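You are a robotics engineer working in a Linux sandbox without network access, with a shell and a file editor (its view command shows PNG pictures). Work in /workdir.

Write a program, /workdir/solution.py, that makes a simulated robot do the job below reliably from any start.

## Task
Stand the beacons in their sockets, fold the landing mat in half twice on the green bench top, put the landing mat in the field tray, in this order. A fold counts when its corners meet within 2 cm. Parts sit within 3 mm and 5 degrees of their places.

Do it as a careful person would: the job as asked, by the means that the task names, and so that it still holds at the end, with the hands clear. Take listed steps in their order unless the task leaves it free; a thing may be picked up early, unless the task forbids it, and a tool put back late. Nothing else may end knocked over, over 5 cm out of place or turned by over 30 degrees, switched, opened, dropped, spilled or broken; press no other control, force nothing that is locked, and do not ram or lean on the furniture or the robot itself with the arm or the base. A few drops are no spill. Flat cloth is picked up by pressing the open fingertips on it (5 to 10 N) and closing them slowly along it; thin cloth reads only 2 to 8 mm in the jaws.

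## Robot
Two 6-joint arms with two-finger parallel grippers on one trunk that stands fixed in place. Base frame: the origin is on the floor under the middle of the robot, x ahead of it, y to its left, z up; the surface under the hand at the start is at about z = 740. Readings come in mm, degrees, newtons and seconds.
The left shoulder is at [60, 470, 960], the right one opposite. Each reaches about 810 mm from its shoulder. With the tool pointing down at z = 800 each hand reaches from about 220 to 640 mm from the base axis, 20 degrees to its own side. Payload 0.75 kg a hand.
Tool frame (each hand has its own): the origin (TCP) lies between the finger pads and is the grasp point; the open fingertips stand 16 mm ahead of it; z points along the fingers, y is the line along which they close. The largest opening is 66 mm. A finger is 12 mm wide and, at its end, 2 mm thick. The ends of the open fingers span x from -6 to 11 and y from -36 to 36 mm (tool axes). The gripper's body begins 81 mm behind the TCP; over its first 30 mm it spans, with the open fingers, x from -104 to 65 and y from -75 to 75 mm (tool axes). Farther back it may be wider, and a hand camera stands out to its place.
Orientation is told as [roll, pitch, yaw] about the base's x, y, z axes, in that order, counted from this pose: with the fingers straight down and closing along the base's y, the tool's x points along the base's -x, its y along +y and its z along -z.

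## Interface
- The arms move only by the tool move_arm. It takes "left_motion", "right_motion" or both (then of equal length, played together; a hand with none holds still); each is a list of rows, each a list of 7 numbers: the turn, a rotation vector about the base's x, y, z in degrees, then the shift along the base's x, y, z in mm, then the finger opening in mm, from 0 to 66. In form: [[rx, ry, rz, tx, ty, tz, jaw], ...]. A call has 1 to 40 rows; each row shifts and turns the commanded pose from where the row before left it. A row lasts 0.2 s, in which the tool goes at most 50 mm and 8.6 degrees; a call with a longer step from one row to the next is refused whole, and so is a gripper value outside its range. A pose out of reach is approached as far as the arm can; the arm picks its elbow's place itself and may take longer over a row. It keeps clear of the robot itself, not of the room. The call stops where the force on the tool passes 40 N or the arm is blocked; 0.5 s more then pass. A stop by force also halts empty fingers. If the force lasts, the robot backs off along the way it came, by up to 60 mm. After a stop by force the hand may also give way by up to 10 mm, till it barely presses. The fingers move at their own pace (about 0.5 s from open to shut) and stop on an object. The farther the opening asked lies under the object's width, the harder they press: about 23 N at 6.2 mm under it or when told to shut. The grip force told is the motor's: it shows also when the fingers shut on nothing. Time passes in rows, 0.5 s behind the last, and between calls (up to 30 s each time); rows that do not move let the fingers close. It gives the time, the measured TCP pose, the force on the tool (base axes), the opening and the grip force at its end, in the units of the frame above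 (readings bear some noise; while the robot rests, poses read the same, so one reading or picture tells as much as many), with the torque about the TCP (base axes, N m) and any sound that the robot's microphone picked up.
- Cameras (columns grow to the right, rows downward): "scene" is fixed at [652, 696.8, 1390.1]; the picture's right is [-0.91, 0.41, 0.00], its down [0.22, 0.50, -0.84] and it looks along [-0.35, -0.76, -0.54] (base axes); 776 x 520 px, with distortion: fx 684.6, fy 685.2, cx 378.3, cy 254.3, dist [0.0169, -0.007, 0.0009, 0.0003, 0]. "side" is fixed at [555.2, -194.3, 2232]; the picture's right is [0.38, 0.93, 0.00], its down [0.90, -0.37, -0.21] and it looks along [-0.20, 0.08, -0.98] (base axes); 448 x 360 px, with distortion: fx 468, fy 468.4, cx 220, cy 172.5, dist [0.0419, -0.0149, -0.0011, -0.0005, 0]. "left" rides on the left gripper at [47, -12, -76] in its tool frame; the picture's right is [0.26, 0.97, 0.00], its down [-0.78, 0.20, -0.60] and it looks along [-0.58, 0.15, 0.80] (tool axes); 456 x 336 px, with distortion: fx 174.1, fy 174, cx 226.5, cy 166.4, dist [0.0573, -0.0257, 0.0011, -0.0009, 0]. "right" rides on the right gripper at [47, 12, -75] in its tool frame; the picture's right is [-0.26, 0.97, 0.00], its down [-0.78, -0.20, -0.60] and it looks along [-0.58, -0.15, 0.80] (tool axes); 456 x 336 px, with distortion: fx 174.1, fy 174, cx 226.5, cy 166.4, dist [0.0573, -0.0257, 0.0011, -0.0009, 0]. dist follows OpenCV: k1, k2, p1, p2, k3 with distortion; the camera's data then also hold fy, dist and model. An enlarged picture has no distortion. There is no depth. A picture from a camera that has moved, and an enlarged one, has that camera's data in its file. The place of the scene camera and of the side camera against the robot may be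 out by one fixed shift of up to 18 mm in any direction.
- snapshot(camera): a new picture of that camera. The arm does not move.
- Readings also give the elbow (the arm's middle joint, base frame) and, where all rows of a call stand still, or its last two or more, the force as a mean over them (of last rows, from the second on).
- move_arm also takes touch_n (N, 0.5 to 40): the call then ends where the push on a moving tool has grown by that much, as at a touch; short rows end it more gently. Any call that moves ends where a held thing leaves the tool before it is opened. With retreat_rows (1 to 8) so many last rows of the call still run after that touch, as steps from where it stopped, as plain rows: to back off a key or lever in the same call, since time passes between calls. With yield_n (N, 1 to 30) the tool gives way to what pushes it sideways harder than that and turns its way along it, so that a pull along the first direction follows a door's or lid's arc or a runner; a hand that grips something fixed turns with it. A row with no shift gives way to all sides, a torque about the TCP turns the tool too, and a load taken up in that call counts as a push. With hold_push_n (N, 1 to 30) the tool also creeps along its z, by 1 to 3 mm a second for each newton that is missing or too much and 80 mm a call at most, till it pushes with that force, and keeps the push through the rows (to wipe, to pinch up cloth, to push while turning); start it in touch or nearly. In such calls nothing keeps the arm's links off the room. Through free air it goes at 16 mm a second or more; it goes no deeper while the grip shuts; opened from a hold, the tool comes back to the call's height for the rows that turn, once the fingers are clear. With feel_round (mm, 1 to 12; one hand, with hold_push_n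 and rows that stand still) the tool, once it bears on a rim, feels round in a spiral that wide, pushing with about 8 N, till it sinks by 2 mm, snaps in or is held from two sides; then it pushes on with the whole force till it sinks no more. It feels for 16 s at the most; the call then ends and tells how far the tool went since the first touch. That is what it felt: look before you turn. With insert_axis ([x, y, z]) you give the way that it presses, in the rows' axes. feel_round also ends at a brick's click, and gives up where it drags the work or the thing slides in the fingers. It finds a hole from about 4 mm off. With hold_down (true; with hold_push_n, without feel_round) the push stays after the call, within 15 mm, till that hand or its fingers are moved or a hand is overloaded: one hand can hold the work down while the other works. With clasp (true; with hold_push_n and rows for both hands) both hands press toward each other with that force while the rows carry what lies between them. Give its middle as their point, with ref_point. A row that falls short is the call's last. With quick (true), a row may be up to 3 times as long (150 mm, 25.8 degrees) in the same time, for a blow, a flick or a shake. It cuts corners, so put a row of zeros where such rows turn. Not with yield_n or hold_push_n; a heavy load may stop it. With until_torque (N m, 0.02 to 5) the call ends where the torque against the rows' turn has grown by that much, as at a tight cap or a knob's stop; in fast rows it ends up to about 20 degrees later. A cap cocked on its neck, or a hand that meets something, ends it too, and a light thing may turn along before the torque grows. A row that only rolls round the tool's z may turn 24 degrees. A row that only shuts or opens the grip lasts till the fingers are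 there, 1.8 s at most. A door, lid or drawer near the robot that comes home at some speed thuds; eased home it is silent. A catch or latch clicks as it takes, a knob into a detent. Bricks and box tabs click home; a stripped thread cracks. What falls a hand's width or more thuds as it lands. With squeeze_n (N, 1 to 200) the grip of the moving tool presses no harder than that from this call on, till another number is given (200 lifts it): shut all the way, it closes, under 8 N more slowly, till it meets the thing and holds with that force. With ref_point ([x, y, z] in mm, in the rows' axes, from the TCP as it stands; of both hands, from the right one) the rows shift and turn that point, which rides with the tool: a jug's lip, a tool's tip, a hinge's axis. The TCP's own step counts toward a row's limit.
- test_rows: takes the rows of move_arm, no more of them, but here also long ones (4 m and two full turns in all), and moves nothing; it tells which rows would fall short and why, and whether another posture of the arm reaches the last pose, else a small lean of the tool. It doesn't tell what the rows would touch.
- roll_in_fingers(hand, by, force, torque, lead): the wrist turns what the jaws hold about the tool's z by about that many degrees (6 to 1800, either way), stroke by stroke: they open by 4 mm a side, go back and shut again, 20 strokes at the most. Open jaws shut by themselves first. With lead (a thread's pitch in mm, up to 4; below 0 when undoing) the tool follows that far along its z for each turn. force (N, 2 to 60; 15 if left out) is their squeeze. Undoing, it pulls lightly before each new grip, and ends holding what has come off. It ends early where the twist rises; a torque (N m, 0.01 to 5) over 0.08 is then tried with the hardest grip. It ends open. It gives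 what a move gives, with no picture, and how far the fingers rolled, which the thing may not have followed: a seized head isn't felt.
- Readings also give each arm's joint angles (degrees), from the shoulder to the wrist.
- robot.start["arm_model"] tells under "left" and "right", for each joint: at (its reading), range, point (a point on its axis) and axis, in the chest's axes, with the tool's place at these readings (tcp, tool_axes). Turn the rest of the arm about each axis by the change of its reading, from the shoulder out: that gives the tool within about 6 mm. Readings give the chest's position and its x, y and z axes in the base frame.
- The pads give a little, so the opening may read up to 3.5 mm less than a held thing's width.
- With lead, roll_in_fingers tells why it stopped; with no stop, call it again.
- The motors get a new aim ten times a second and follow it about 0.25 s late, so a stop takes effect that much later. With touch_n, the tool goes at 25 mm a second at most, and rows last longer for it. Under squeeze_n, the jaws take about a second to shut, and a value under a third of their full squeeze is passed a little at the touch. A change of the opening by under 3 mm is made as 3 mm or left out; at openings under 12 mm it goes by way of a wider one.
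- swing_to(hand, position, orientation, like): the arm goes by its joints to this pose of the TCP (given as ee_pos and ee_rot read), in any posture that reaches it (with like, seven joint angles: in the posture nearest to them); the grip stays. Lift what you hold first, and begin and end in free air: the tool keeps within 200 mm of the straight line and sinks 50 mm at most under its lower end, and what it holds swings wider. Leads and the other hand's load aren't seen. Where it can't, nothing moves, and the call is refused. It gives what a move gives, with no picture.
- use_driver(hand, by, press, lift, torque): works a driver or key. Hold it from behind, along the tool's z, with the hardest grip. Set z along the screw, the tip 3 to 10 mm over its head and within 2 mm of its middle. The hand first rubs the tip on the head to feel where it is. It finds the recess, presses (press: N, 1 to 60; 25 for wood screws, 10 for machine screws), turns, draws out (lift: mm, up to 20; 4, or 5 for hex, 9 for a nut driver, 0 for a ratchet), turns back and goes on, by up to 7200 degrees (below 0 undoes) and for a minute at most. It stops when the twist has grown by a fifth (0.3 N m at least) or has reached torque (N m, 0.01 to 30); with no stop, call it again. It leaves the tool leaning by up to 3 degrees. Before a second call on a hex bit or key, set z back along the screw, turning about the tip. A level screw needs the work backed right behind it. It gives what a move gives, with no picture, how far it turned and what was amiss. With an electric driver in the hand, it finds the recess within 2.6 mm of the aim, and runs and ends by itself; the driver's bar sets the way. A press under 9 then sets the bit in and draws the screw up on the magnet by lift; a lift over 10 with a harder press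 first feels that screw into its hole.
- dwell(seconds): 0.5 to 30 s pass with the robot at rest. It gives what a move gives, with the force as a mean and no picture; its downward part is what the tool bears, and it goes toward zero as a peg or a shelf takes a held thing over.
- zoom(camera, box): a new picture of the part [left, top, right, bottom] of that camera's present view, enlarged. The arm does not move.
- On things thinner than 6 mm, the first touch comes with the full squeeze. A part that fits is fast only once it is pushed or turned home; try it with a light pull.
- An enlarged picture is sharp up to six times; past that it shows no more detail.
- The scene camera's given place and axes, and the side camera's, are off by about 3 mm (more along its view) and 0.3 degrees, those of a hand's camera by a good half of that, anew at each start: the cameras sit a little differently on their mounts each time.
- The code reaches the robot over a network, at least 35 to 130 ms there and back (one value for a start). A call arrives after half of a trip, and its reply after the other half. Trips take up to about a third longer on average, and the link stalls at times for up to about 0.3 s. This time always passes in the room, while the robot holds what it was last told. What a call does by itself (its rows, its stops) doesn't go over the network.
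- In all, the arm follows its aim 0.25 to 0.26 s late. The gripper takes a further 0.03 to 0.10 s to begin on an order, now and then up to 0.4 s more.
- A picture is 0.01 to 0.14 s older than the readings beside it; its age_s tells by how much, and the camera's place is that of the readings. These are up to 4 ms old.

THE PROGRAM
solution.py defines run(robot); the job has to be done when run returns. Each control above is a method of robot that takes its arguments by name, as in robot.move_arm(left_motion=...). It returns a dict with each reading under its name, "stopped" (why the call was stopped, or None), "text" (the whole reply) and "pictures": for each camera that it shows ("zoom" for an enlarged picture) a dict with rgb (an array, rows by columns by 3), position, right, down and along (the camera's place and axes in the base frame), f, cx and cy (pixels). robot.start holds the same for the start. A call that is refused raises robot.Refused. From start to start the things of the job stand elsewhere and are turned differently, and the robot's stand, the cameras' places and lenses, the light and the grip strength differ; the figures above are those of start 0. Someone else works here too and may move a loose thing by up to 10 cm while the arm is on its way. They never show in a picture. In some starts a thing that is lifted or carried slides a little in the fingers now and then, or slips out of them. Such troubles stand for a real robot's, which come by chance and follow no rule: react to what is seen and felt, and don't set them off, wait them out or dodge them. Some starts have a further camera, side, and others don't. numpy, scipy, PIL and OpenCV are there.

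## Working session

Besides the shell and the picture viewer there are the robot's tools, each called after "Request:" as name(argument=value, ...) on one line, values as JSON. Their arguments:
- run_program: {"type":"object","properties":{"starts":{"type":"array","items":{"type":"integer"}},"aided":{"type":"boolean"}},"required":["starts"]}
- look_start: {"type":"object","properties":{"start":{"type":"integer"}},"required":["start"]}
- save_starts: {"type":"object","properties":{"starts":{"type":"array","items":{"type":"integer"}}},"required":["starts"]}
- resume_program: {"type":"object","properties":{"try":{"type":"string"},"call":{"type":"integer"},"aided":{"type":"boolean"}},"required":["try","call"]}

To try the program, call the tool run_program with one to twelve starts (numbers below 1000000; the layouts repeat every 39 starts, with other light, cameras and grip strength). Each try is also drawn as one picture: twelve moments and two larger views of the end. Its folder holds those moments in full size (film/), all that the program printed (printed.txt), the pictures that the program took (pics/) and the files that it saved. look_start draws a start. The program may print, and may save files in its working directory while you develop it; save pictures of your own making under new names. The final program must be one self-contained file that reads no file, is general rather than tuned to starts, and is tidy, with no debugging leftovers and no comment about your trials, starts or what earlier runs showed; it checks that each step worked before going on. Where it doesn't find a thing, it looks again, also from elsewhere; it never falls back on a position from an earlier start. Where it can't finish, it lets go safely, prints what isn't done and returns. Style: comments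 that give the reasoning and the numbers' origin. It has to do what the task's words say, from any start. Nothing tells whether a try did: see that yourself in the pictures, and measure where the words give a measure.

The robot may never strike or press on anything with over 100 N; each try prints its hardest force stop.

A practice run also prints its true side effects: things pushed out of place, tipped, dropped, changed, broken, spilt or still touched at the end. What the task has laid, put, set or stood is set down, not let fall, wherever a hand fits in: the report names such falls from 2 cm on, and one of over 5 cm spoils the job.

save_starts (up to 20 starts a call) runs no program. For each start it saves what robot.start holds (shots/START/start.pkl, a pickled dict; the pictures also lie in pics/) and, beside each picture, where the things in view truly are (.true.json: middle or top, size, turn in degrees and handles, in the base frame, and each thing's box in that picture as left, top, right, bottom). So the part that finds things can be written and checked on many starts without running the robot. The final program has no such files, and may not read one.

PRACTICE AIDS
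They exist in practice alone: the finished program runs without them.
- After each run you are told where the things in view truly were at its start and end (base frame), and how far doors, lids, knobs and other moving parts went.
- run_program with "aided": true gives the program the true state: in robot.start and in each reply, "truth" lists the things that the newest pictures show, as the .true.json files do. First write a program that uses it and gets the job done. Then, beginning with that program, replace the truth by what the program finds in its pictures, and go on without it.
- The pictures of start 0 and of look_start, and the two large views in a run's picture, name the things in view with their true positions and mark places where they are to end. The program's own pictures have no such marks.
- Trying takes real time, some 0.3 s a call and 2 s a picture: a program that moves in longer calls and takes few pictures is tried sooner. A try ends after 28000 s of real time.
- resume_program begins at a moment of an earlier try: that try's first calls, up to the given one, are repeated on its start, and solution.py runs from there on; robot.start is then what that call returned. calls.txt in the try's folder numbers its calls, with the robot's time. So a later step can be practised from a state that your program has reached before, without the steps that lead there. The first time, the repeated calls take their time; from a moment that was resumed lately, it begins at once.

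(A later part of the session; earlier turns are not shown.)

```bash
cd /workdir && wc -l src/*.py dev/*.py
```

```text
    79 src/05_dev.py
   156 src/10_geometry.py
   252 src/20_vision.py
   196 src/22_kit.py
    64 src/25_mat.py
   174 src/30_rig.py
    86 src/35_room.py
   239 src/40_beacons.py
   157 src/50_pinch.py
   251 src/60_fold.py
    13 dev/after.py
    66 dev/base0.py
    47 dev/c0.py
    78 dev/c1.py
    12 dev/cam.py
    29 dev/camerr.py
     3 dev/col.py
    12 dev/e1.py
    56 dev/e10.py
    54 dev/e11.py
   210 dev/e12.py
    40 dev/e13.py
   105 dev/e14.py
    25 dev/e15.py
    24 dev/e16.py
    22 dev/e17.py
     4 dev/e18.py
    25 dev/e19.py
    23 dev/e2.py
    29 dev/e20.py
    20 dev/e3.py
    15 dev/e4.py
    58 dev/e5.py
    14 dev/e6.py
    26 dev/e7.py
    73 dev/e8.py
   107 dev/e9.py
    86 dev/h.py
    22 dev/kin.py
    27 dev/kv.py
  1621 dev/lib.py
    14 dev/m.py
    54 dev/mock.py
    27 dev/mont.py
   212 dev/old_60.py
   221 dev/old_60_027.py
   251 dev/old_60_028.py
   230 dev/old_60_midlift.py
     3 dev/pio.py
    48 dev/search.py
    36 dev/study.py
    18 dev/summ.py
    11 dev/t_b.py
    20 dev/t_kit.py
     8 dev/t_ly.py
     9 dev/t_ly2.py
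    13 dev/t_mat.py
    15 dev/t_tray.py
    38 dev/tidy0.py
   110 dev/vis0.py
    16 dev/wb.py
  5954 total
```

```bash
cd /workdir && cat dev/old_60_027.py
```

```text
# ---------------------------------------------------------------- steps 2 and 3: the mat

OUTWARD = {"left": 1, "right": -1}
MIDLINE = -55.0        # y of the first fold: both hands can then reach the strip's right end
PLEAT = PINCH_JAWS - 2 * OUTSIDE       # the length of cloth that a pinch takes up


class Folding:
    """Spreads the mat, folds it twice and takes it to the tray. The mat lies rumpled, with a
    corner turned over, so it is first hung up by its near edge and laid down flat."""

    def __init__(self, rig, room):
        self.rig, self.room = rig, room
        self.pincher = Pincher(rig, room)

    def look(self, *region):
        self.rig.park()
        mat = self.room.look_at_mat(*region)
        if mat.outline is None:
            raise Trouble("the mat was not found")
        return mat

    def move(self, poses, **options):
        """Carry the mat through a list of poses of both hands."""
        self.rig.follow({side: [pose[side] for pose in poses] for side in poses[0]}, **options)
        self.check(poses[0])

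    def check(self, sides):
        if any(self.rig.opening(side) < CLOTH for side in sides):
            raise Trouble("the mat slipped out of the fingers")

    # ---- spreading

    @staticmethod
    def near_holds(mat):
        corners = sorted(sorted(mat.corners(), key=lambda c: c.tip[0])[:2], key=lambda c: -c.tip[1])
        return {side: Hold(c.tip, way(heading_of(c.inward) - 45 * OUTWARD[side]),
                           way(heading_of(c.inward) + 45 * OUTWARD[side]), jaws=54.0 if side == "left" else PINCH_JAWS).within_reach(side)
                for side, c in zip(SIDES, corners)}

    def draw_clear(self, mat, holds, lack):
        """Draw the mat away from the robot's stand by a fingertip on its far side; pushing it
        would crease it."""
        rig = self.rig
        far = sorted(sorted(mat.corners(), key=lambda c: c.tip[0])[2:], key=lambda c: -c.tip[1])
        point = far[0].tip + 85 * unit(far[1].tip - far[0].tip) + 26 * unit(holds["left"].tip - far[0].tip)
        pull = unit(sum(max(lack[side], 0) * unit(point - holds[side].tip) for side in SIDES))
        pull = at_height(pull * (max(lack.values()) + 22) / pull[0], 0)
        point = at_height(point, BENCH + 1)
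        pose = tips_at(point, reaching("left", point + pull, tool_axes(heading_of(point - SHOULDER["left"]))).R)
        rig.go({"left": pose.shifted(100 * UP)}, step=48.0, jaws={"left": 14})
        rig.hand_view("left", self.room.marks)
        for height in (45, 16):
            rig.go({"left": pose.shifted(height * UP)})
        rig.hold_still(["left"], 10, hold_push_n=4, insert_axis=DOWN)
        rig.go({"left": rig.pose("left").shifted(pull)}, step=10.0, hold_push_n=4, insert_axis=DOWN)
        rig.rise(["left"], 80, 30.0)
        say('PREDRAG', rnd(list(lack.values())), rnd(point), rnd(pull))  #DEV

    def take_near_edge(self):
        for _ in range(4):
            mat = self.look()
            holds = self.near_holds(mat)
            lack = {side: 9 - stand_clearance(hold.pose()) for side, hold in holds.items()}
            if max(lack.values()) < 0:
                return self.pincher.take(holds)
            self.draw_clear(mat, holds, lack)
        raise Trouble("the mat lies too close to the robot")

    def spread(self, span):
        """Hang the mat up, far out, and draw it toward the robot so that it lands edge first."""
        def both(x, height, slack=0.0, aside=0.0):
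            return {side: reaching(side, np.array([x, MIDLINE + aside + out * (span - slack) / 2, BENCH + height]),
                                   tool_axes(-90 * out)) for side, out in OUTWARD.items()}

        self.move([{side: self.rig.pose(side).shifted([30, 0, 130]) for side in SIDES}], step=30.0)
        self.move([both(420, 300, 20), both(500, 375, 10), both(610, 365)], step=30.0)
        self.rig.hold_still(SIDES, 5)
        self.move([both(505, 285), both(295, 150), both(240, 140)], step=25.0)
        dev_state(self.rig, 'LAID', (350, -160), (560, 340))  #DEV

    # ---- folding

    def fold_over(self, targets, insets, span):
        """Lay the held corners on `targets`, along an arc about the crease that is to form."""
        rig, radius = self.rig, (MAT - PLEAT) / 2

        def over(back, height):
            along = unit(targets["left"] - targets["right"])
            extra = max(0.0, norm(targets["left"] - targets["right"]) - sum(insets.values()) - span) / 2
            return {side: reaching(side, at_height(targets[side] - out * (insets[side] + extra) * along
                                                   + (back - DEV['beyond'][side]) * left_of(along), BENCH + height),
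                                   tool_axes(heading_of(-out * along))) for side, out in OUTWARD.items()}

        def arc(angle):
            forward, height = (radius - 14) * way(angle)
            return over(radius - forward, height)

        for angles, reach in (((100, 80), 80), ((50,), 45)):
            self.move([arc(angle) for angle in angles], step=25.0)
            along = unit(targets["left"] - targets["right"])
            for side, out in OUTWARD.items():
                view = rig.hand_view(side)[0]
                tip = corner_near(view, targets[side], out * along - left_of(along), reach)
                targets[side] = targets[side] if tip is None else tip
                say('AIM', side, tip is not None, rnd(targets[side]), 'nearest true', rnd(min(own()[:, :2] - targets[side], key=norm)))  #DEV
        self.move([arc(28), over(5, 32)], step=18.0)
        self.move([over(0, 17)])
        rig.settle(over(0, 9), within=2.5, degrees=2, tries=2)
        self.check(SIDES)
        DEV['tips'] = {s: rig.tips(s) for s in SIDES}; dev_state(rig, 'BEFORE', hands=['right']); say('  aim', rnd(list(targets.values())), 'insets', rnd(list(insets.values())))  #DEV
        rig.set_jaws(dict.fromkeys(SIDES, 10))
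        back = at_height(left_of(unit(targets["left"] - targets["right"])), 0)
        rig.go({side: rig.pose(side).shifted(36 * back) for side in SIDES}, step=9.0)
        rig.rise(SIDES, 90, 20.0)
        return (targets["left"] + targets["right"]) / 2

    def fold_once(self):
        holds = self.take_near_edge()
        insets = {side: hold.inset for side, hold in holds.items()}
        span = MAT - sum(insets.values()) - 3
        self.spread(span)
        targets = {side: np.array([455.0, MIDLINE + 172 * out]) for side, out in OUTWARD.items()}
        return self.fold_over(targets, {side: inset + 1 for side, inset in insets.items()}, span + 3)

    def middle_holds(self, strip, lower_edge):
        """The strip is only 160 mm wide. The right hand stands upright near its open edge; the left
        leans in from the robot's side, as far as it takes to clear the right."""
        corners = sorted((c.tip for c in strip.corners()), key=lambda p: p[1])
        (crease_r, open_r), (crease_l, open_l) = sorted(corners[:2], key=lambda p: p[0]), sorted(corners[2:], key=lambda p: p[0])
        lengthwise = unit(crease_l + open_l - crease_r - open_r)
        across = -left_of(lengthwise)

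        def on_outline(point, sense):
            d = strip.outline - point
            return point + sense * np.max(sense * d[np.abs(d @ lengthwise) < 3] @ across) * across

        near, far = on_outline((crease_l + crease_r) / 2, -1) + 16 * across, on_outline((open_l + open_r) / 2, 1)
        far = far - (24 + np.clip((far - lower_edge) @ across, 0, 20)) * across
        near, far = near + DEV['shift'] * lengthwise, far + DEV['shift'] * lengthwise
        for lean in range(14, 46, 2):
            holds = {"left": Hold(near, across, lengthwise, 0.0, lean, DEV['midjaws'], on_edge=False),
                     "right": Hold(far, across, lengthwise, 0.0, -max(0, lean - 28) / 2, DEV['midjaws'], on_edge=False)}
            if gap_between(holds["left"].pose(), holds["right"].pose()) > 24:
                break
        say('F2 holds', rnd([h.edge for h in holds.values()]), lean, 'gap', rnd(gap_between(holds["left"].pose(), holds["right"].pose())), 'spare', rnd([reach_to_spare(s, holds[s].pose()) for s in SIDES]), 'stand', rnd(stand_clearance(holds['left'].pose())), 'true mid', rnd((own()[0] + own()[1]) / 2), rnd((own()[2] + own()[3]) / 2))  #DEV
        return holds

    def fold_again(self, strip, lower_edge):
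        rig = self.rig
        holds = self.middle_holds(strip, lower_edge)
        rig.go({side: hold.pose(130).shifted([0, 110 * OUTWARD[side], 0]) for side, hold in holds.items()}, step=48.0)
        holds = self.pincher.take(holds)
        span, (x, y) = norm((rig.tips("left") - rig.tips("right"))[:2]) + DEV['taut'], rig.tips("left")[:2]

        def both(y, height):
            return {side: reaching(side, np.array([x + (side == "right") * span, y, BENCH + height]), tool_axes(0, holds[side].lean), side == "right")
                    for side in SIDES}

        self.move([both(y, 70)], step=20.0)
        self.move([both(y, 160), both(60, 160)], step=25.0)
        rig.settle(both(60, 160), within=4, degrees=3, tries=2)
        dev_state(rig, 'HANG2')  #DEV
        for y, height in ((5, 120), (-50, 80), (-105, 34)):
            self.move([both(y, height)], step=20.0)
        rig.settle(both(-120, 12), within=4, degrees=3, tries=2)
        dev_state(rig, 'LAID2')  #DEV
        rig.set_jaws(dict.fromkeys(SIDES, 20))
        rig.rise(SIDES, 90, 20.0)

    def close_corners(self, packet, side, kind, floor=BENCH):
        rig = self.rig
        corners = [c.tip for c in packet.corners()]
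        k = int(np.argmax(np.sum(corners, 1)))
        tip, (spine, crease) = corners[k], (corners[k - 1], corners[(k + 1) % 4])
        diagonal = unit(unit(tip - spine) + unit(tip - crease))
        a, b = way(heading_of(diagonal) + 45), way(heading_of(diagonal) - 45)
        near = packet.outline[norm(packet.outline - tip) < 40]
        hull = np.max(near @ a) * a + np.max(near @ b) * b
        jaws = DEV['gjaws']
        if kind[0] == 'd':
            hold = Hold(tip, -left_of(diagonal), -diagonal, 0.0, jaws=jaws, outside=-5.0)
        elif kind[0] == 'v':
            hold = Hold(hull - 24 * diagonal, diagonal, left_of(diagonal), 0.0, jaws=jaws, on_edge=False)
        elif kind[0] == 'x':
            hold = Hold(hull - 16 * a, a if side == "right" else -a, -b, 0.0, jaws=jaws, outside=-5.0 if kind[1:] else 4.0)
        else:
            hold = Hold(hull - 16 * b, b, -a, 0.0, jaws=jaws, outside=-5.0 if kind[1:] else 4.0)
        hold = hold._replace(floor=floor).within_reach(side)
        say('G', kind, 'tip', rnd(tip), 'hull', rnd(hull), 'edge', rnd(hold.edge), 'lean', hold.lean)  #DEV
        self.pincher.pinch({side: hold})
        rig.rise([side], floor - BENCH + 10, 12.0)
        rig.set_jaws({side: 16})
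        rig.rise([side], 80, 20.0)

    # ---- into the tray

    def stow(self, packet):
        """Taken by its last crease, the packet trails with its layers in place."""
        rig, room = self.rig, self.room
        corners = sorted((c.tip for c in packet.corners()), key=lambda p: p[1])
        near, far = sorted(corners[:2], key=lambda p: p[0])
        along = way(np.clip(heading_of(far - near), -25, 25))
        inward = left_of(along)
        depth = (np.mean(corners[2:], 0) - (near + far) / 2) @ inward
        room.look_at_tray()
        self.pincher.take({"right": Hold((near + far) / 2, along, inward, 0.0, jaws=DEV['sjaws'], tilt=0.0, outside=6.0).within_reach("right")}, level=False)
        tray = room.tray

        def at(left, height):
            return {"right": tips_at(at_height(tray.middle + left * left_of(tray.ahead), BENCH + height), tool_axes(heading_of(tray.ahead)))}

        end = -(depth / 2 + 5)
        dev_state(rig, 'SPINE')  #DEV
        rig.rise(["right"], 25)
        self.move([at(235, 30), at(160, 58), at(0, 58), at(end + 15, 38)], step=15.0)
        rig.settle(at(end, 16), within=3, degrees=2)
        rig.set_jaws({"right": 20})
        rig.rise(["right"], 90, 20.0)
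```

```bash
cd /workdir && diff dev/old_60_027.py src/60_fold.py; cat src/50_pinch.py src/05_dev.py
```

```text
6c6
< MIDLINE = -55.0        # y of the first fold: both hands can then reach the strip's right end
---
> MIDLINE = -50.0        # y of the first fold: both hands can then reach the strip's right end
74,75c74,75
<         def both(x, height, slack=0.0, aside=0.0):
<             return {side: reaching(side, np.array([x, MIDLINE + aside + out * (span - slack) / 2, BENCH + height]),
---
>         def both(x, height, slack=0.0):
>             return {side: reaching(side, np.array([x + 12 * out, MIDLINE + out * (span - slack) / 2, BENCH + height]),
79c79
<         self.move([both(420, 300, 20), both(500, 375, 10), both(610, 365)], step=30.0)
---
>         self.move([both(420, 300, 20), both(480, 375, 10), both(565, 365)], step=30.0)
81c81
<         self.move([both(505, 285), both(295, 150), both(240, 140)], step=25.0)
---
>         self.move([both(460, 285), both(250, 150), both(195, 140)], step=25.0)
125c125
<         targets = {side: np.array([455.0, MIDLINE + 172 * out]) for side, out in OUTWARD.items()}
---
>         targets = {side: np.array([410.0, MIDLINE + 172 * out]) for side, out in OUTWARD.items()}
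128,130c128,129
<     def middle_holds(self, strip, lower_edge):
<         """The strip is only 160 mm wide. The right hand stands upright near its open edge; the left
<         leans in from the robot's side, as far as it takes to clear the right."""
---
>     def fold_again(self, strip):
>         rig = self.rig
132,133c131,132
<         (crease_r, open_r), (crease_l, open_l) = sorted(corners[:2], key=lambda p: p[0]), sorted(corners[2:], key=lambda p: p[0])
<         lengthwise = unit(crease_l + open_l - crease_r - open_r)
---
>         (crease, stack), (far_crease, target) = sorted(corners[:2], key=lambda p: p[0]), sorted(corners[2:], key=lambda p: p[0])
>         lengthwise = unit(far_crease + target - crease - stack)
134a134,190
>         hold = Hold(stack, way(heading_of(across) + 8), way(heading_of(lengthwise) + 8), -11.0, jaws=DEV['jaws2'], outside=DEV['outside2'])
>         rig.go({"right": hold.pose(130)}, step=48.0)
>         DEV['down'] = True  #DEV
>         hold = self.pincher.take({"right": hold})["right"]
>         DEV['down'] = False; brief(rig, 'EASED', 'right')  #DEV
> 
>         # the left hand takes the crease
>         grip = rig.tips("right")[:2]
>         d = strip.outline - grip
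>         edge = grip + 12 * lengthwise + np.min(d[np.abs(d @ lengthwise - 12) < 3] @ across) * across
>         heading = next((h for h in range(-70, -90, -4) if stand_clearance(Hold(edge, way(h), way(h + 90), 0.0, 38, 32.0).pose()) > 14), -90)
>         other = Hold(edge, way(heading), way(heading + 90), 0.0, 38, 32.0, tilt=2.5, outside=6.0)
> 
>         def aside(point, left):
>             options = [tips_at(point, turn([roll, 0, 0]) @ tool_axes(heading_of(across), lean)) for roll in range(0, 44, 4) for lean in range(-36, 21, 4)]
>             options.sort(key=lambda pose: pose.R[2, 2])
>             return min(options, key=lambda pose: max(0, 20 - reach_to_spare("right", pose)) + max(0, 22 - gap_between(pose, left)))
> 
>         rig.go({"right": aside(at_height(grip, BENCH + 20), other.pose())})
>         say('F2 left', rnd(edge), heading, 'gap', rnd(gap_between(rig.pose("right"), other.pose())), 'spare', rnd(reach_to_spare("left", other.pose())), 'stand', rnd(stand_clearance(other.pose())))  #DEV
>         rig.follow({"left": [other.pose(150).shifted([40, 200, 0]), other.pose(90).shifted([0, 60, 0])]}, step=48.0)
>         self.pincher.take({"left": other})
>         dev_state(rig, 'HELD2', grip - [150, 60], grip + 80)  #DEV
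>         offset = at_height((rig.tips("left") - rig.tips("right"))[:2], 0)
>         grip = rig.tips("right")[:2]
> 
>         def aim():
>             return target + hold.inset * across + DEV['flop2'] * lengthwise
> 
>         def both(back, height):
>             point = at_height(aim() - back * lengthwise + back / (2 * radius) * ((grip - aim()) @ across) * across, BENCH + height)
>             left = tips_at(point + offset, other.pose().R)
>             return {"left": left, "right": aside(point, left)}
> 
>         radius = (aim() - grip) @ lengthwise / 2 - 12
> 
>         def arc(angle, slack=12):
>             forward, height = (radius - slack) * way(angle)
>             return both(radius - forward, height)
> 
>         for angles, reach in (((150, 120, 90), 60), ((50,), 40)):
>             self.move([arc(angle) for angle in angles], step=20.0)
>             view = rig.hand_view("right")[0]
>             tip = corner_near(view, target, across + lengthwise, reach)
>             target = target if tip is None else tip
>             say('AIM2', tip is not None, rnd(target), 'true', rnd(own()), 'tips', rnd(rig.tips('right')), 'gap', rnd(gap_between(rig.pose('left'), rig.pose('right'))))  #DEV
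>         self.move([arc(28), both(5, 34)], step=18.0)
>         self.move([both(0, 20)])
>         rig.set_jaws({"left": 20})
>         rig.follow({"left": [rig.pose("left").shifted(-60 * rig.pose("left").R[:, 2]), rig.pose("left").shifted([30, 150, 130])]}, step=20.0)
>         rig.settle({"right": reaching("right", at_height(aim(), BENCH + 12), rig.pose("right").R)}, within=2.5, degrees=2, tries=3)
>         self.check(["right"])
>         DEV['tips'] = {s: rig.tips(s) for s in SIDES}; c = rig.tips('right')[:2]; dev_state(rig, 'BEFORE2', c - 80, c + 60, hands=['right']); say('  aim', rnd(aim()), 'rel', rnd(own() - [*c, 0]))  #DEV
>         rig.set_jaws({"right": 12})
>         if DEV['back2']:
>             rig.go({"right": rig.pose("right").shifted(at_height(-36 * lengthwise, 0))}, step=9.0)
>         rig.rise(["right"], 90, 20.0)
136,196c192,205
<         def on_outline(point, sense):
<             d = strip.outline - point
<             return point + sense * np.max(sense * d[np.abs(d @ lengthwise) < 3] @ across) * across
< 
<         near, far = on_outline((crease_l + crease_r) / 2, -1) + 16 * across, on_outline((open_l + open_r) / 2, 1)
<         far = far - (24 + np.clip((far - lower_edge) @ across, 0, 20)) * across
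<         near, far = near + DEV['shift'] * lengthwise, far + DEV['shift'] * lengthwise
<         for lean in range(14, 46, 2):
<             holds = {"left": Hold(near, across, lengthwise, 0.0, lean, DEV['midjaws'], on_edge=False),
<                      "right": Hold(far, across, lengthwise, 0.0, -max(0, lean - 28) / 2, DEV['midjaws'], on_edge=False)}
<             if gap_between(holds["left"].pose(), holds["right"].pose()) > 24:
<                 break
<         say('F2 holds', rnd([h.edge for h in holds.values()]), lean, 'gap', rnd(gap_between(holds["left"].pose(), holds["right"].pose())), 'spare', rnd([reach_to_spare(s, holds[s].pose()) for s in SIDES]), 'stand', rnd(stand_clearance(holds['left'].pose())), 'true mid', rnd((own()[0] + own()[1]) / 2), rnd((own()[2] + own()[3]) / 2))  #DEV
<         return holds
< 
<     def fold_again(self, strip, lower_edge):
<         rig = self.rig
<         holds = self.middle_holds(strip, lower_edge)
<         rig.go({side: hold.pose(130).shifted([0, 110 * OUTWARD[side], 0]) for side, hold in holds.items()}, step=48.0)
<         holds = self.pincher.take(holds)
<         span, (x, y) = norm((rig.tips("left") - rig.tips("right"))[:2]) + DEV['taut'], rig.tips("left")[:2]
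< 
<         def both(y, height):
<             return {side: reaching(side, np.array([x + (side == "right") * span, y, BENCH + height]), tool_axes(0, holds[side].lean), side == "right")
<                     for side in SIDES}
< 
<         self.move([both(y, 70)], step=20.0)
<         self.move([both(y, 160), both(60, 160)], step=25.0)
<         rig.settle(both(60, 160), within=4, degrees=3, tries=2)
<         dev_state(rig, 'HANG2')  #DEV
<         for y, height in ((5, 120), (-50, 80), (-105, 34)):
<             self.move([both(y, height)], step=20.0)
<         rig.settle(both(-120, 12), within=4, degrees=3, tries=2)
<         dev_state(rig, 'LAID2')  #DEV
<         rig.set_jaws(dict.fromkeys(SIDES, 20))
<         rig.rise(SIDES, 90, 20.0)
< 
<     def close_corners(self, packet, side, kind, floor=BENCH):
<         rig = self.rig
<         corners = [c.tip for c in packet.corners()]
<         k = int(np.argmax(np.sum(corners, 1)))
<         tip, (spine, crease) = corners[k], (corners[k - 1], corners[(k + 1) % 4])
<         diagonal = unit(unit(tip - spine) + unit(tip - crease))
<         a, b = way(heading_of(diagonal) + 45), way(heading_of(diagonal) - 45)
<         near = packet.outline[norm(packet.outline - tip) < 40]
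<         hull = np.max(near @ a) * a + np.max(near @ b) * b
<         jaws = DEV['gjaws']
<         if kind[0] == 'd':
<             hold = Hold(tip, -left_of(diagonal), -diagonal, 0.0, jaws=jaws, outside=-5.0)
<         elif kind[0] == 'v':
<             hold = Hold(hull - 24 * diagonal, diagonal, left_of(diagonal), 0.0, jaws=jaws, on_edge=False)
<         elif kind[0] == 'x':
<             hold = Hold(hull - 16 * a, a if side == "right" else -a, -b, 0.0, jaws=jaws, outside=-5.0 if kind[1:] else 4.0)
<         else:
<             hold = Hold(hull - 16 * b, b, -a, 0.0, jaws=jaws, outside=-5.0 if kind[1:] else 4.0)
<         hold = hold._replace(floor=floor).within_reach(side)
<         say('G', kind, 'tip', rnd(tip), 'hull', rnd(hull), 'edge', rnd(hold.edge), 'lean', hold.lean)  #DEV
<         self.pincher.pinch({side: hold})
<         rig.rise([side], floor - BENCH + 10, 12.0)
<         rig.set_jaws({side: 16})
<         rig.rise([side], 80, 20.0)
---
>     def squeeze(self, side, tip, inward, by, floor=BENCH):
>         """With the outer finger on a corner that stands out, close the fingers by `by`."""
>         rig, jaws = self.rig, 46.0
>         ahead = way(heading_of(tip - SHOULDER[side][:2]))
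>         along = left_of(inward) * np.sign(left_of(inward) @ ahead)
>         hold = Hold(tip + (jaws / 2 + 3) * inward, along, inward, 0.0, jaws=jaws, floor=floor, on_edge=False).within_reach(side)
>         self.pincher.level(self.pincher.come_down({side: hold}))
>         brief(rig, 'DOWN', side)  #DEV
>         rest = max(jaws - by, 12.0)
>         rig.play({side: [(np.zeros(3), np.zeros(3), jaw) for jaw in (*np.arange(jaws - 4, rest, -4), rest, rest, rest)]},
>                  hold_push_n=PUSH, insert_axis=DOWN)
>         brief(rig, 'SHUT %.0f' % rig.opening(side), side)  #DEV
>         rig.rise([side], 70, 20.0)
>         self.room.forget_mat()
209c218
<         self.pincher.take({"right": Hold((near + far) / 2, along, inward, 0.0, jaws=DEV['sjaws'], tilt=0.0, outside=6.0).within_reach("right")}, level=False)
---
>         self.pincher.take({"right": Hold((near + far) / 2, along, inward, 0.0, jaws=DEV['sjaws'], tilt=2.0, outside=6.0).within_reach("right")})
221a231,251
> 
>     def square_up(self, stack):
>         """Slide the open corners into the tray's corner, whose walls stop each layer at one place."""
>         rig, tray = self.rig, self.room.tray
>         diagonal = unit(tray.ahead + left_of(tray.ahead))
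>         corner = tray.middle + 120 * np.sqrt(2) * diagonal
>         start, end = stack - DEV['jig'] * diagonal, corner - 27 * diagonal
>         R = tool_axes(heading_of(diagonal) - 90)
>         pose = tips_at(at_height(start, BENCH + 4), R)
>         rig.go({"right": pose.shifted(90 * UP)}, step=48.0, jaws={"right": 0})
>         rig.hand_view("right", self.room.marks)
>         for height in (50, 28):
>             rig.go({"right": pose.shifted(height * UP)})
>         rig.hold_still(["right"], 14, hold_push_n=3, insert_axis=DOWN)
>         brief(rig, 'JDOWN', 'right')  #DEV
>         for _ in range(3):
>             rest = at_height(end - rig.tips("right")[:2], 0)
>             if norm(rest) > 3:
>                 rig.go({"right": rig.pose("right").shifted(rest)}, step=8.0, hold_push_n=3, insert_axis=DOWN)
>         brief(rig, 'JPUSHED', 'right'); say('  corner', rnd(corner))  #DEV
>         rig.rise(["right"], 80, 20.0)


# ---------------------------------------------------------------- taking hold of cloth

PINCH_JAWS = 46.0      # narrower pinches only push the cloth together; wider ones crease more of it
OUTSIDE = 4.0          # the outer finger stands on the bench, this far off the edge
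INSET = 13.0           # from a corner along its edge: the whole 12 mm finger stays on the cloth
CLOTH = 0.3            # held cloth reads 0.6 mm or more, empty jaws read 0
PUSH = 8.0             # the task's 5 to 10 N
INNER_BEARS = 0.17     # N m: the push on a fingertip 23 mm off the middle gives 0.2 and more


class Hold(NamedTuple):
    """A pinch across an edge of the cloth, `inset` from a corner's tip (0: no corner is near).
    The hand looks along the edge, and comes down with its outer finger lower by `tilt`."""
    tip: np.ndarray
    along: np.ndarray
    inward: np.ndarray
    inset: float = INSET
    lean: float = 0.0
    jaws: float = PINCH_JAWS
    tilt: float = 3.5
    floor: float = BENCH
    on_edge: bool = True
    outside: float = OUTSIDE

    @property
    def edge(self):
        return self.tip + self.inset * self.along

    @property
    def axis(self):
        """Turning about this lowers the inner finger."""
        return at_height(left_of(self.inward), 0)

    def pose(self, height=0.0, more_tilt=0.0):
        middle = self.edge + self.on_edge * (self.jaws / 2 - self.outside) * self.inward
        R = turn(-(self.tilt + more_tilt) * self.axis) @ tool_axes(heading_of(self.along), self.lean)
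        return tips_at(at_height(middle, self.floor + height), R)

    def within_reach(self, side):
        """The same pinch with the least lean that lets the arm get there."""
        return min((self._replace(lean=lean) for lean in range(-40, 46, 5)),
                   key=lambda hold: abs(hold.lean) + 20 * max(0, 18 - reach_to_spare(side, hold.pose())))


def corner_near(view, guess, outward, radius):
    """The point of the mat's outline near `guess` that lies farthest `outward`; None if the
    picture doesn't show one with bench round it."""
    plan = Plan([view], guess - radius - 70, guess + radius + 70)
    outline = Mat(plan).outline
    if outline is None or not (norm(outline - guess) < radius).any():
        return None
    near = outline[norm(outline - guess) < radius]
    tip = near[(near @ outward).argmax()].astype(float)
    save_plan('corner', plan, [outline], [guess, tip]); say('  corner d%d' % DEV['n'], rnd(tip), 'was', rnd(guess))  #DEV
    seen = plan.at(morph(plan.known, cv2.MORPH_ERODE, 3), [tip])[0] > 0.5
    return tip if seen and norm(tip - guess) < radius - 3 else None


def edge_near(view, hold):
    """The hold, shifted so that its outer finger just misses the outermost layer."""
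    plan = Plan([view], hold.edge - 110, hold.edge + 110)
    outline = Mat(plan).outline
    if outline is None or not hold.on_edge:
        return hold
    save_plan('edge', plan, [outline], [hold.edge])  #DEV
    across, along = (outline - hold.edge) @ hold.inward, (outline - hold.edge) @ hold.along
    near = (np.abs(along) < 9) & (np.abs(across) < 25) & (plan.at(morph(plan.known, cv2.MORPH_ERODE, 3), outline) > 0.5)
    if near.sum() < 8:
        return hold
    say('  edge d%d off %.1f' % (DEV['n'], np.percentile(across[near], 20)))  #DEV
    return hold._replace(tip=hold.tip + np.percentile(across[near], 20) * hold.inward)


class Pincher:
    """Pinches edges of the mat with one hand or with both at once."""

    def __init__(self, rig, room):
        self.rig, self.room = rig, room

    def pinch(self, holds, level=True):
        rig = self.rig
        holds = self.come_down(holds)
        self.level(holds) if level else self.press(holds, 3.0)
        if DEV.get('down'): brief(rig, 'DOWN', list(holds)[0])  #DEV
        rig.play({side: [(np.zeros(3), np.zeros(3), jaw) for jaw in (*(hold.jaws - np.arange(4, 25, 4)), 0, 0)]
                  for side, hold in holds.items()}, hold_push_n=PUSH if level else 3.0, insert_axis=DOWN)
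        if DEV.get('down'): brief(rig, 'SHUT %.1f' % rig.opening(list(holds)[0]), list(holds)[0])  #DEV
        self.room.forget_mat()
        return holds

    def take(self, holds, level=True):
        """Pinch and ease off the bench. Returns the holds, with the insets as they came out."""
        rig, taken = self.rig, {}
        for attempt in range(3):
            wanted = self.pinch({side: hold for side, hold in holds.items() if side not in taken}, level or attempt > 0)
            insets = {side: (rig.tips(side)[:2] - hold.tip) @ hold.along for side, hold in wanted.items()}
            weak = [side for side in wanted if rig.readings[side + "_finger_force"] < 12]
            if weak:      # the gripper stopped at the first touch
                rig.play({side: [(np.zeros(3), np.zeros(3), jaw) for jaw in (3.5, 0.0)] for side in weak})
            rig.rise(wanted, 20, 12.0)
            say('PINCH', [(s, rig.opening(s), rig.readings[s + '_finger_force'], rnd(insets[s]), rnd(rig.tips(s))) for s in wanted])  #DEV
            taken.update({side: hold._replace(inset=insets[side]) for side, hold in wanted.items()
                          if rig.opening(side) > CLOTH})
            if len(taken) == len(holds):
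                return taken
            holds = {**holds, **wanted}
        raise Trouble("the mat could not be pinched")

    def come_down(self, holds):
        """Close in on the edges by the hands' own pictures. The hands only sink and untilt, since
        the joints' friction shifts a hand whenever it reverses."""
        rig, room = self.rig, self.room
        rig.rise(holds, 70)
        rig.go({side: hold.pose(80, 2) for side, hold in holds.items()}, step=48.0,
               jaws={side: hold.jaws for side, hold in holds.items()}, squeeze_n=20)
        for side, hold in holds.items():
            view = rig.hand_view(side, room.marks)[0]
            tip = corner_near(view, hold.tip, -np.sign(hold.inset) * hold.along - hold.inward, 60) if hold.inset else None
            holds[side] = edge_near(view, hold) if tip is None else hold._replace(tip=tip)
        rig.go({side: hold.pose(45, 2) for side, hold in holds.items()})
        holds = {side: edge_near(rig.hand_view(side, room.marks)[0], hold) for side, hold in holds.items()}
        for height, tilt in ((28, 1.5), (20, 1.0), (15, 0.5), (12, 0.0)):
            rig.go({side: hold.pose(height, tilt) for side, hold in holds.items()})
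        return holds

    def press(self, sides, push=PUSH):
        """The soft arm needs some 25 mm of creep to cross the gap and build up the push."""
        rig = self.rig
        for _ in range(3):
            if not rig.hold_still(sides, 13, hold_push_n=push, hold_down=True, insert_axis=DOWN):
                break

    def level(self, holds):
        """A pinch needs both fingertips down, which takes the closing line level within a degree;
        the readings don't tell it that well. So each hand lands on its outer finger and rolls
        until the torque shows that the inner one bears."""
        rig = self.rig
        self.press(holds)
        rolls, rolled = dict.fromkeys(holds, 0.7), dict.fromkeys(holds, 0)
        for _ in range(18):
            rig.play({side: [(rolls[side] * hold.axis, np.zeros(3), hold.jaws)] + [(np.zeros(3), np.zeros(3), hold.jaws)] * 2
                      for side, hold in holds.items()}, hold_push_n=PUSH, hold_down=True, insert_axis=DOWN)
            for side, hold in holds.items():
                bears = np.array(rig.readings[side + "_torque"]) @ hold.axis < -INNER_BEARS
                DEV.setdefault('T' + side, []).append((rnd(np.degrees(np.arcsin(rig.pose(side).R[:, 2] @ at_height(hold.inward, 0))), 1), rnd(100 * np.array(rig.readings[side + "_torque"]) @ hold.axis)))  #DEV
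                if rolls[side] < 0:
                    rolls[side] = 0.7
                elif rolls[side] and bears:      # at the very first step it may have borne all along
                    rolls[side] = 0.0 if rolled[side] else -3.5
                rolled[side] += 1
            if not any(rolls.values()):
                break
        for side in holds:      # the touch also tells the hand's true height
            say('  LEVEL', side, 'z', rnd(rig.tips(side)[2] - BENCH, 1), 'off', rnd((rig.tips(side)[:2] - holds[side].edge) @ holds[side].inward - holds[side].on_edge * (holds[side].jaws / 2 - holds[side].outside), 1), DEV.pop('T' + side))  #DEV
            rig.error[side] = rig.error[side].shifted((holds[side].floor - rig.tips(side)[2]) * UP)
import pickle, os, time, re
DEV = dict(calls=0, n=0, truth=None, quiet=False)
def rnd(v, k=0):
    import numpy as np
    v = np.round(np.asarray(v, float), k)
    return (v.astype(int) if k == 0 else v).tolist()
def say(*a):
    with open('log.txt', 'a') as f: print(*a, file=f)
def log_move(rig, rows, options):
    r = rig.readings; out = []
    for h in rows:
        P = rig.pose(h); e = Rotation.from_matrix(P.R @ FINGERS_DOWN).as_euler('xyz', degrees=True)
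        out.append(('%s %s %s F%s o%.1f g%.0f' % (h[0], rnd(P.p, 1), rnd(e, 1), rnd(r[h + '_force']), r[h + '_opening'], r[h + '_finger_force'])).replace(', ', ','))
    DEV['calls'] += 1
    n = len(next(iter(rows.values())))
    if r['clock'] - DEV.get('clock', 0) < 0.2 * n + 0.3 or 'short' in r['text'] or 'left the' in r['text']: say('  TEXT', n, 'rows:', ' / '.join(l for l in r['text'].splitlines() if not re.match(r'(left_|right_|chest|clock)', l))[:400])
    DEV['clock'] = r['clock']
    say(' %d t=%.0f' % (DEV['calls'], r['clock']), ' | '.join(out), ' '.join(k for k in options if k != 'insert_axis'), (r['stopped'] or '')[:110], r.get('sound') or '')
def log_truth(reply):
    DEV['calls'] += 1
    t = reply.get('truth')
    if t:
        t = t['things'] if isinstance(t, dict) else t
        DEV['truth'] = t
        for m in t:
            if m['name'] == 'landing mat' and m['own_corners'] != DEV.get('mat'):
                DEV['mat'] = m['own_corners']; say('  TRUE mat', rnd(m['own_corners']), 'top', m['top_z'], 'open', m['lies_open'])
def log_fit(rig, side, view, marks, fit):
    say(('  fit d%d %s %s %s sd%s %d/%d' % (DEV['n'] + 1, side, rnd(fit.turn, 1), rnd(fit.shift), rnd(fit.spread[:3], 1) + rnd(fit.spread[3:]), fit.met.sum(), fit.in_sight.sum())).replace(', ', ','))
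    im = view.rgb.copy(); uv = marks_in_picture(view, marks)[1]
    for (u, v), ok in zip(uv[fit.in_sight], fit.met[fit.in_sight]): cv2.circle(im, (int(round(u)), int(round(v))), 1, (0, 0, 255) if ok else (255, 0, 255), -1)
    save('fit_' + side, im)
def save(name, im):
    DEV['n'] += 1
    cv2.imwrite('d%03d_%s.png' % (DEV['n'], name), np.clip(im, 0, 255).astype(np.uint8)[..., ::-1])
def save_plan(name, plan, lines=(), dots=()):
    im = np.clip(plan.rgb, 0, 255).astype(np.uint8)
    for l in lines: cv2.polylines(im, [np.round(np.asarray(l) - plan.low).astype(np.int32)], False, (0, 255, 255), 1)
    for d in dots: cv2.circle(im, tuple(int(x) for x in np.round(np.asarray(d)[:2] - plan.low)), 3, (255, 0, 255), -1)
    save(name, im.transpose(1, 0, 2)[::-1, ::-1])
def log_dome(view, foot, uv, offset):
    if norm(foot - view.eye) > 400: return
    say('  dome d%d' % (DEV['n'] + 1), rnd(foot, 1), 'n', len(offset), 'rms %.2f' % np.sqrt(np.mean(offset**2)))
    if DEV['quiet']: return
    im = cv2.resize(view.rgb, None, fx=2, fy=2, interpolation=cv2.INTER_CUBIC)
    cv2.polylines(im, [np.round(silhouette(view, foot + BEACON) * 2 + 0.5).astype(np.int32)], True, (0, 255, 255), 1)
    for u, v in uv: cv2.circle(im, (int(round(2 * u + .5)), int(round(2 * v + .5))), 1, (0, 0, 255), -1)
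    save('dome', im)
def own():
    """True corners in the program's frame."""
    t = np.array(DEV['mat'], float); (y0, d0), (y1, d1) = DEV['frame']
    t[:, :2] += d0 + np.outer((t[:, 1] - y0) / (y1 - y0), d1 - d0); t[:, 2] -= 740
    return t
def set_frame(room, mat):
    ty = min((-445, -495, -545), key=lambda y: abs(y - room.tray.origin[1])); c0 = np.array(DEV['mat'][0][:2])
    seen = min((c.tip for c in mat.corners()), key=lambda p: np.linalg.norm(p - c0)); d0 = room.tray.origin - [273, ty]
    DEV['frame'] = (ty, d0), (c0[1], (seen - c0 + d0) / 2 if np.linalg.norm(seen - c0 - d0) < 14 else d0); say('frame', rnd(d0), rnd(seen - c0))
def keep(tag, rig, views, **extra):
    DEV['k'] = DEV.get('k', 0) + 1
    d = dict(views=[{k: v for k, v in w.__dict__.items() if k not in ('smooth', 'masks', 'levels')} for w in views], own=own() if 'frame' in DEV and 'mat' in DEV else None,
             tips={s: rig.tips(s) for s in SIDES}, R={s: rig.pose(s).R for s in SIDES}, **extra)
    pickle.dump(d, open('k%02d_%s.pkl' % (DEV['k'], tag), 'wb'))
def spread(t): return max(np.linalg.norm(p - q) for p in t for q in t)
def opened(): return [m for m in DEV['truth'] if m['name'] == 'landing mat'][0]['lies_open']
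def dev_state(rig, tag, low=None, high=None, hands=()):
    views = [rig.fixed_view(n, box(low, high)) for n in rig.fixed] if low is not None else []
    views += [rig.hand_view(s)[0] for s in hands]
    if not views: views = [rig.fixed_view(next(iter(rig.fixed)))]
    keep(tag, rig, views); t = own()
    say(tag, rnd(t), 'tips', rnd([rig.tips(s) - [0, 0, 740] for s in SIDES]), 'far %d' % norm(t[2] - t[3]), 'open', opened())
def report(tag):
    t = own(); say(tag, rnd(t - [*t[:, :2].mean(0), 0]), 'at', rnd(t[:, :2].mean(0)), 'spread', rnd(spread(t)), 'flat', rnd(spread(t[:, :2])), 'open', opened())
LAY = {0: [235, 317], 1: [301, 219], 2: [263, 219], 3: [249, 216], 4: [242, 228], 5: [283, 242], 6: [208, 274], 7: [300, 297], 8: [257, 231], 9: [269, 239], 10: [345, 335], 11: [281, 293], 12: [201, 255], 13: [211, 231], 14: [307, 235], 15: [272, 247], 16: [251, 296], 17: [324, 262], 18: [315, 384], 19: [282, 221], 20: [311, 267], 21: [257, 369], 22: [222, 349], 23: [212, 223], 24: [341, 282], 25: [266, 253], 26: [334, 302], 27: [250, 227], 28: [202, 240], 29: [334, 375], 30: [252, 274], 31: [259, 214], 32: [218, 221], 33: [268, 329], 34: [344, 340], 35: [261, 271], 36: [222, 293], 37: [350, 337], 38: [238, 198]}
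def which(robot):
    t = robot.start['truth']; t = t['things'] if isinstance(t, dict) else t
    c = np.array([m for m in t if m['name'] == 'landing mat'][0]['own_corners'])[0, :2]
    return min(LAY, key=lambda k: norm(c - LAY[k]))
def brief(rig, tag, side):
    rig.hand_view(side); t = own(); say('  ' + tag, rnd(t - [*rig.tips(side)[:2], 0]), 'tips', rnd(rig.tips(side) - [0, 0, 740]), 'spread', rnd(spread(t)))
```

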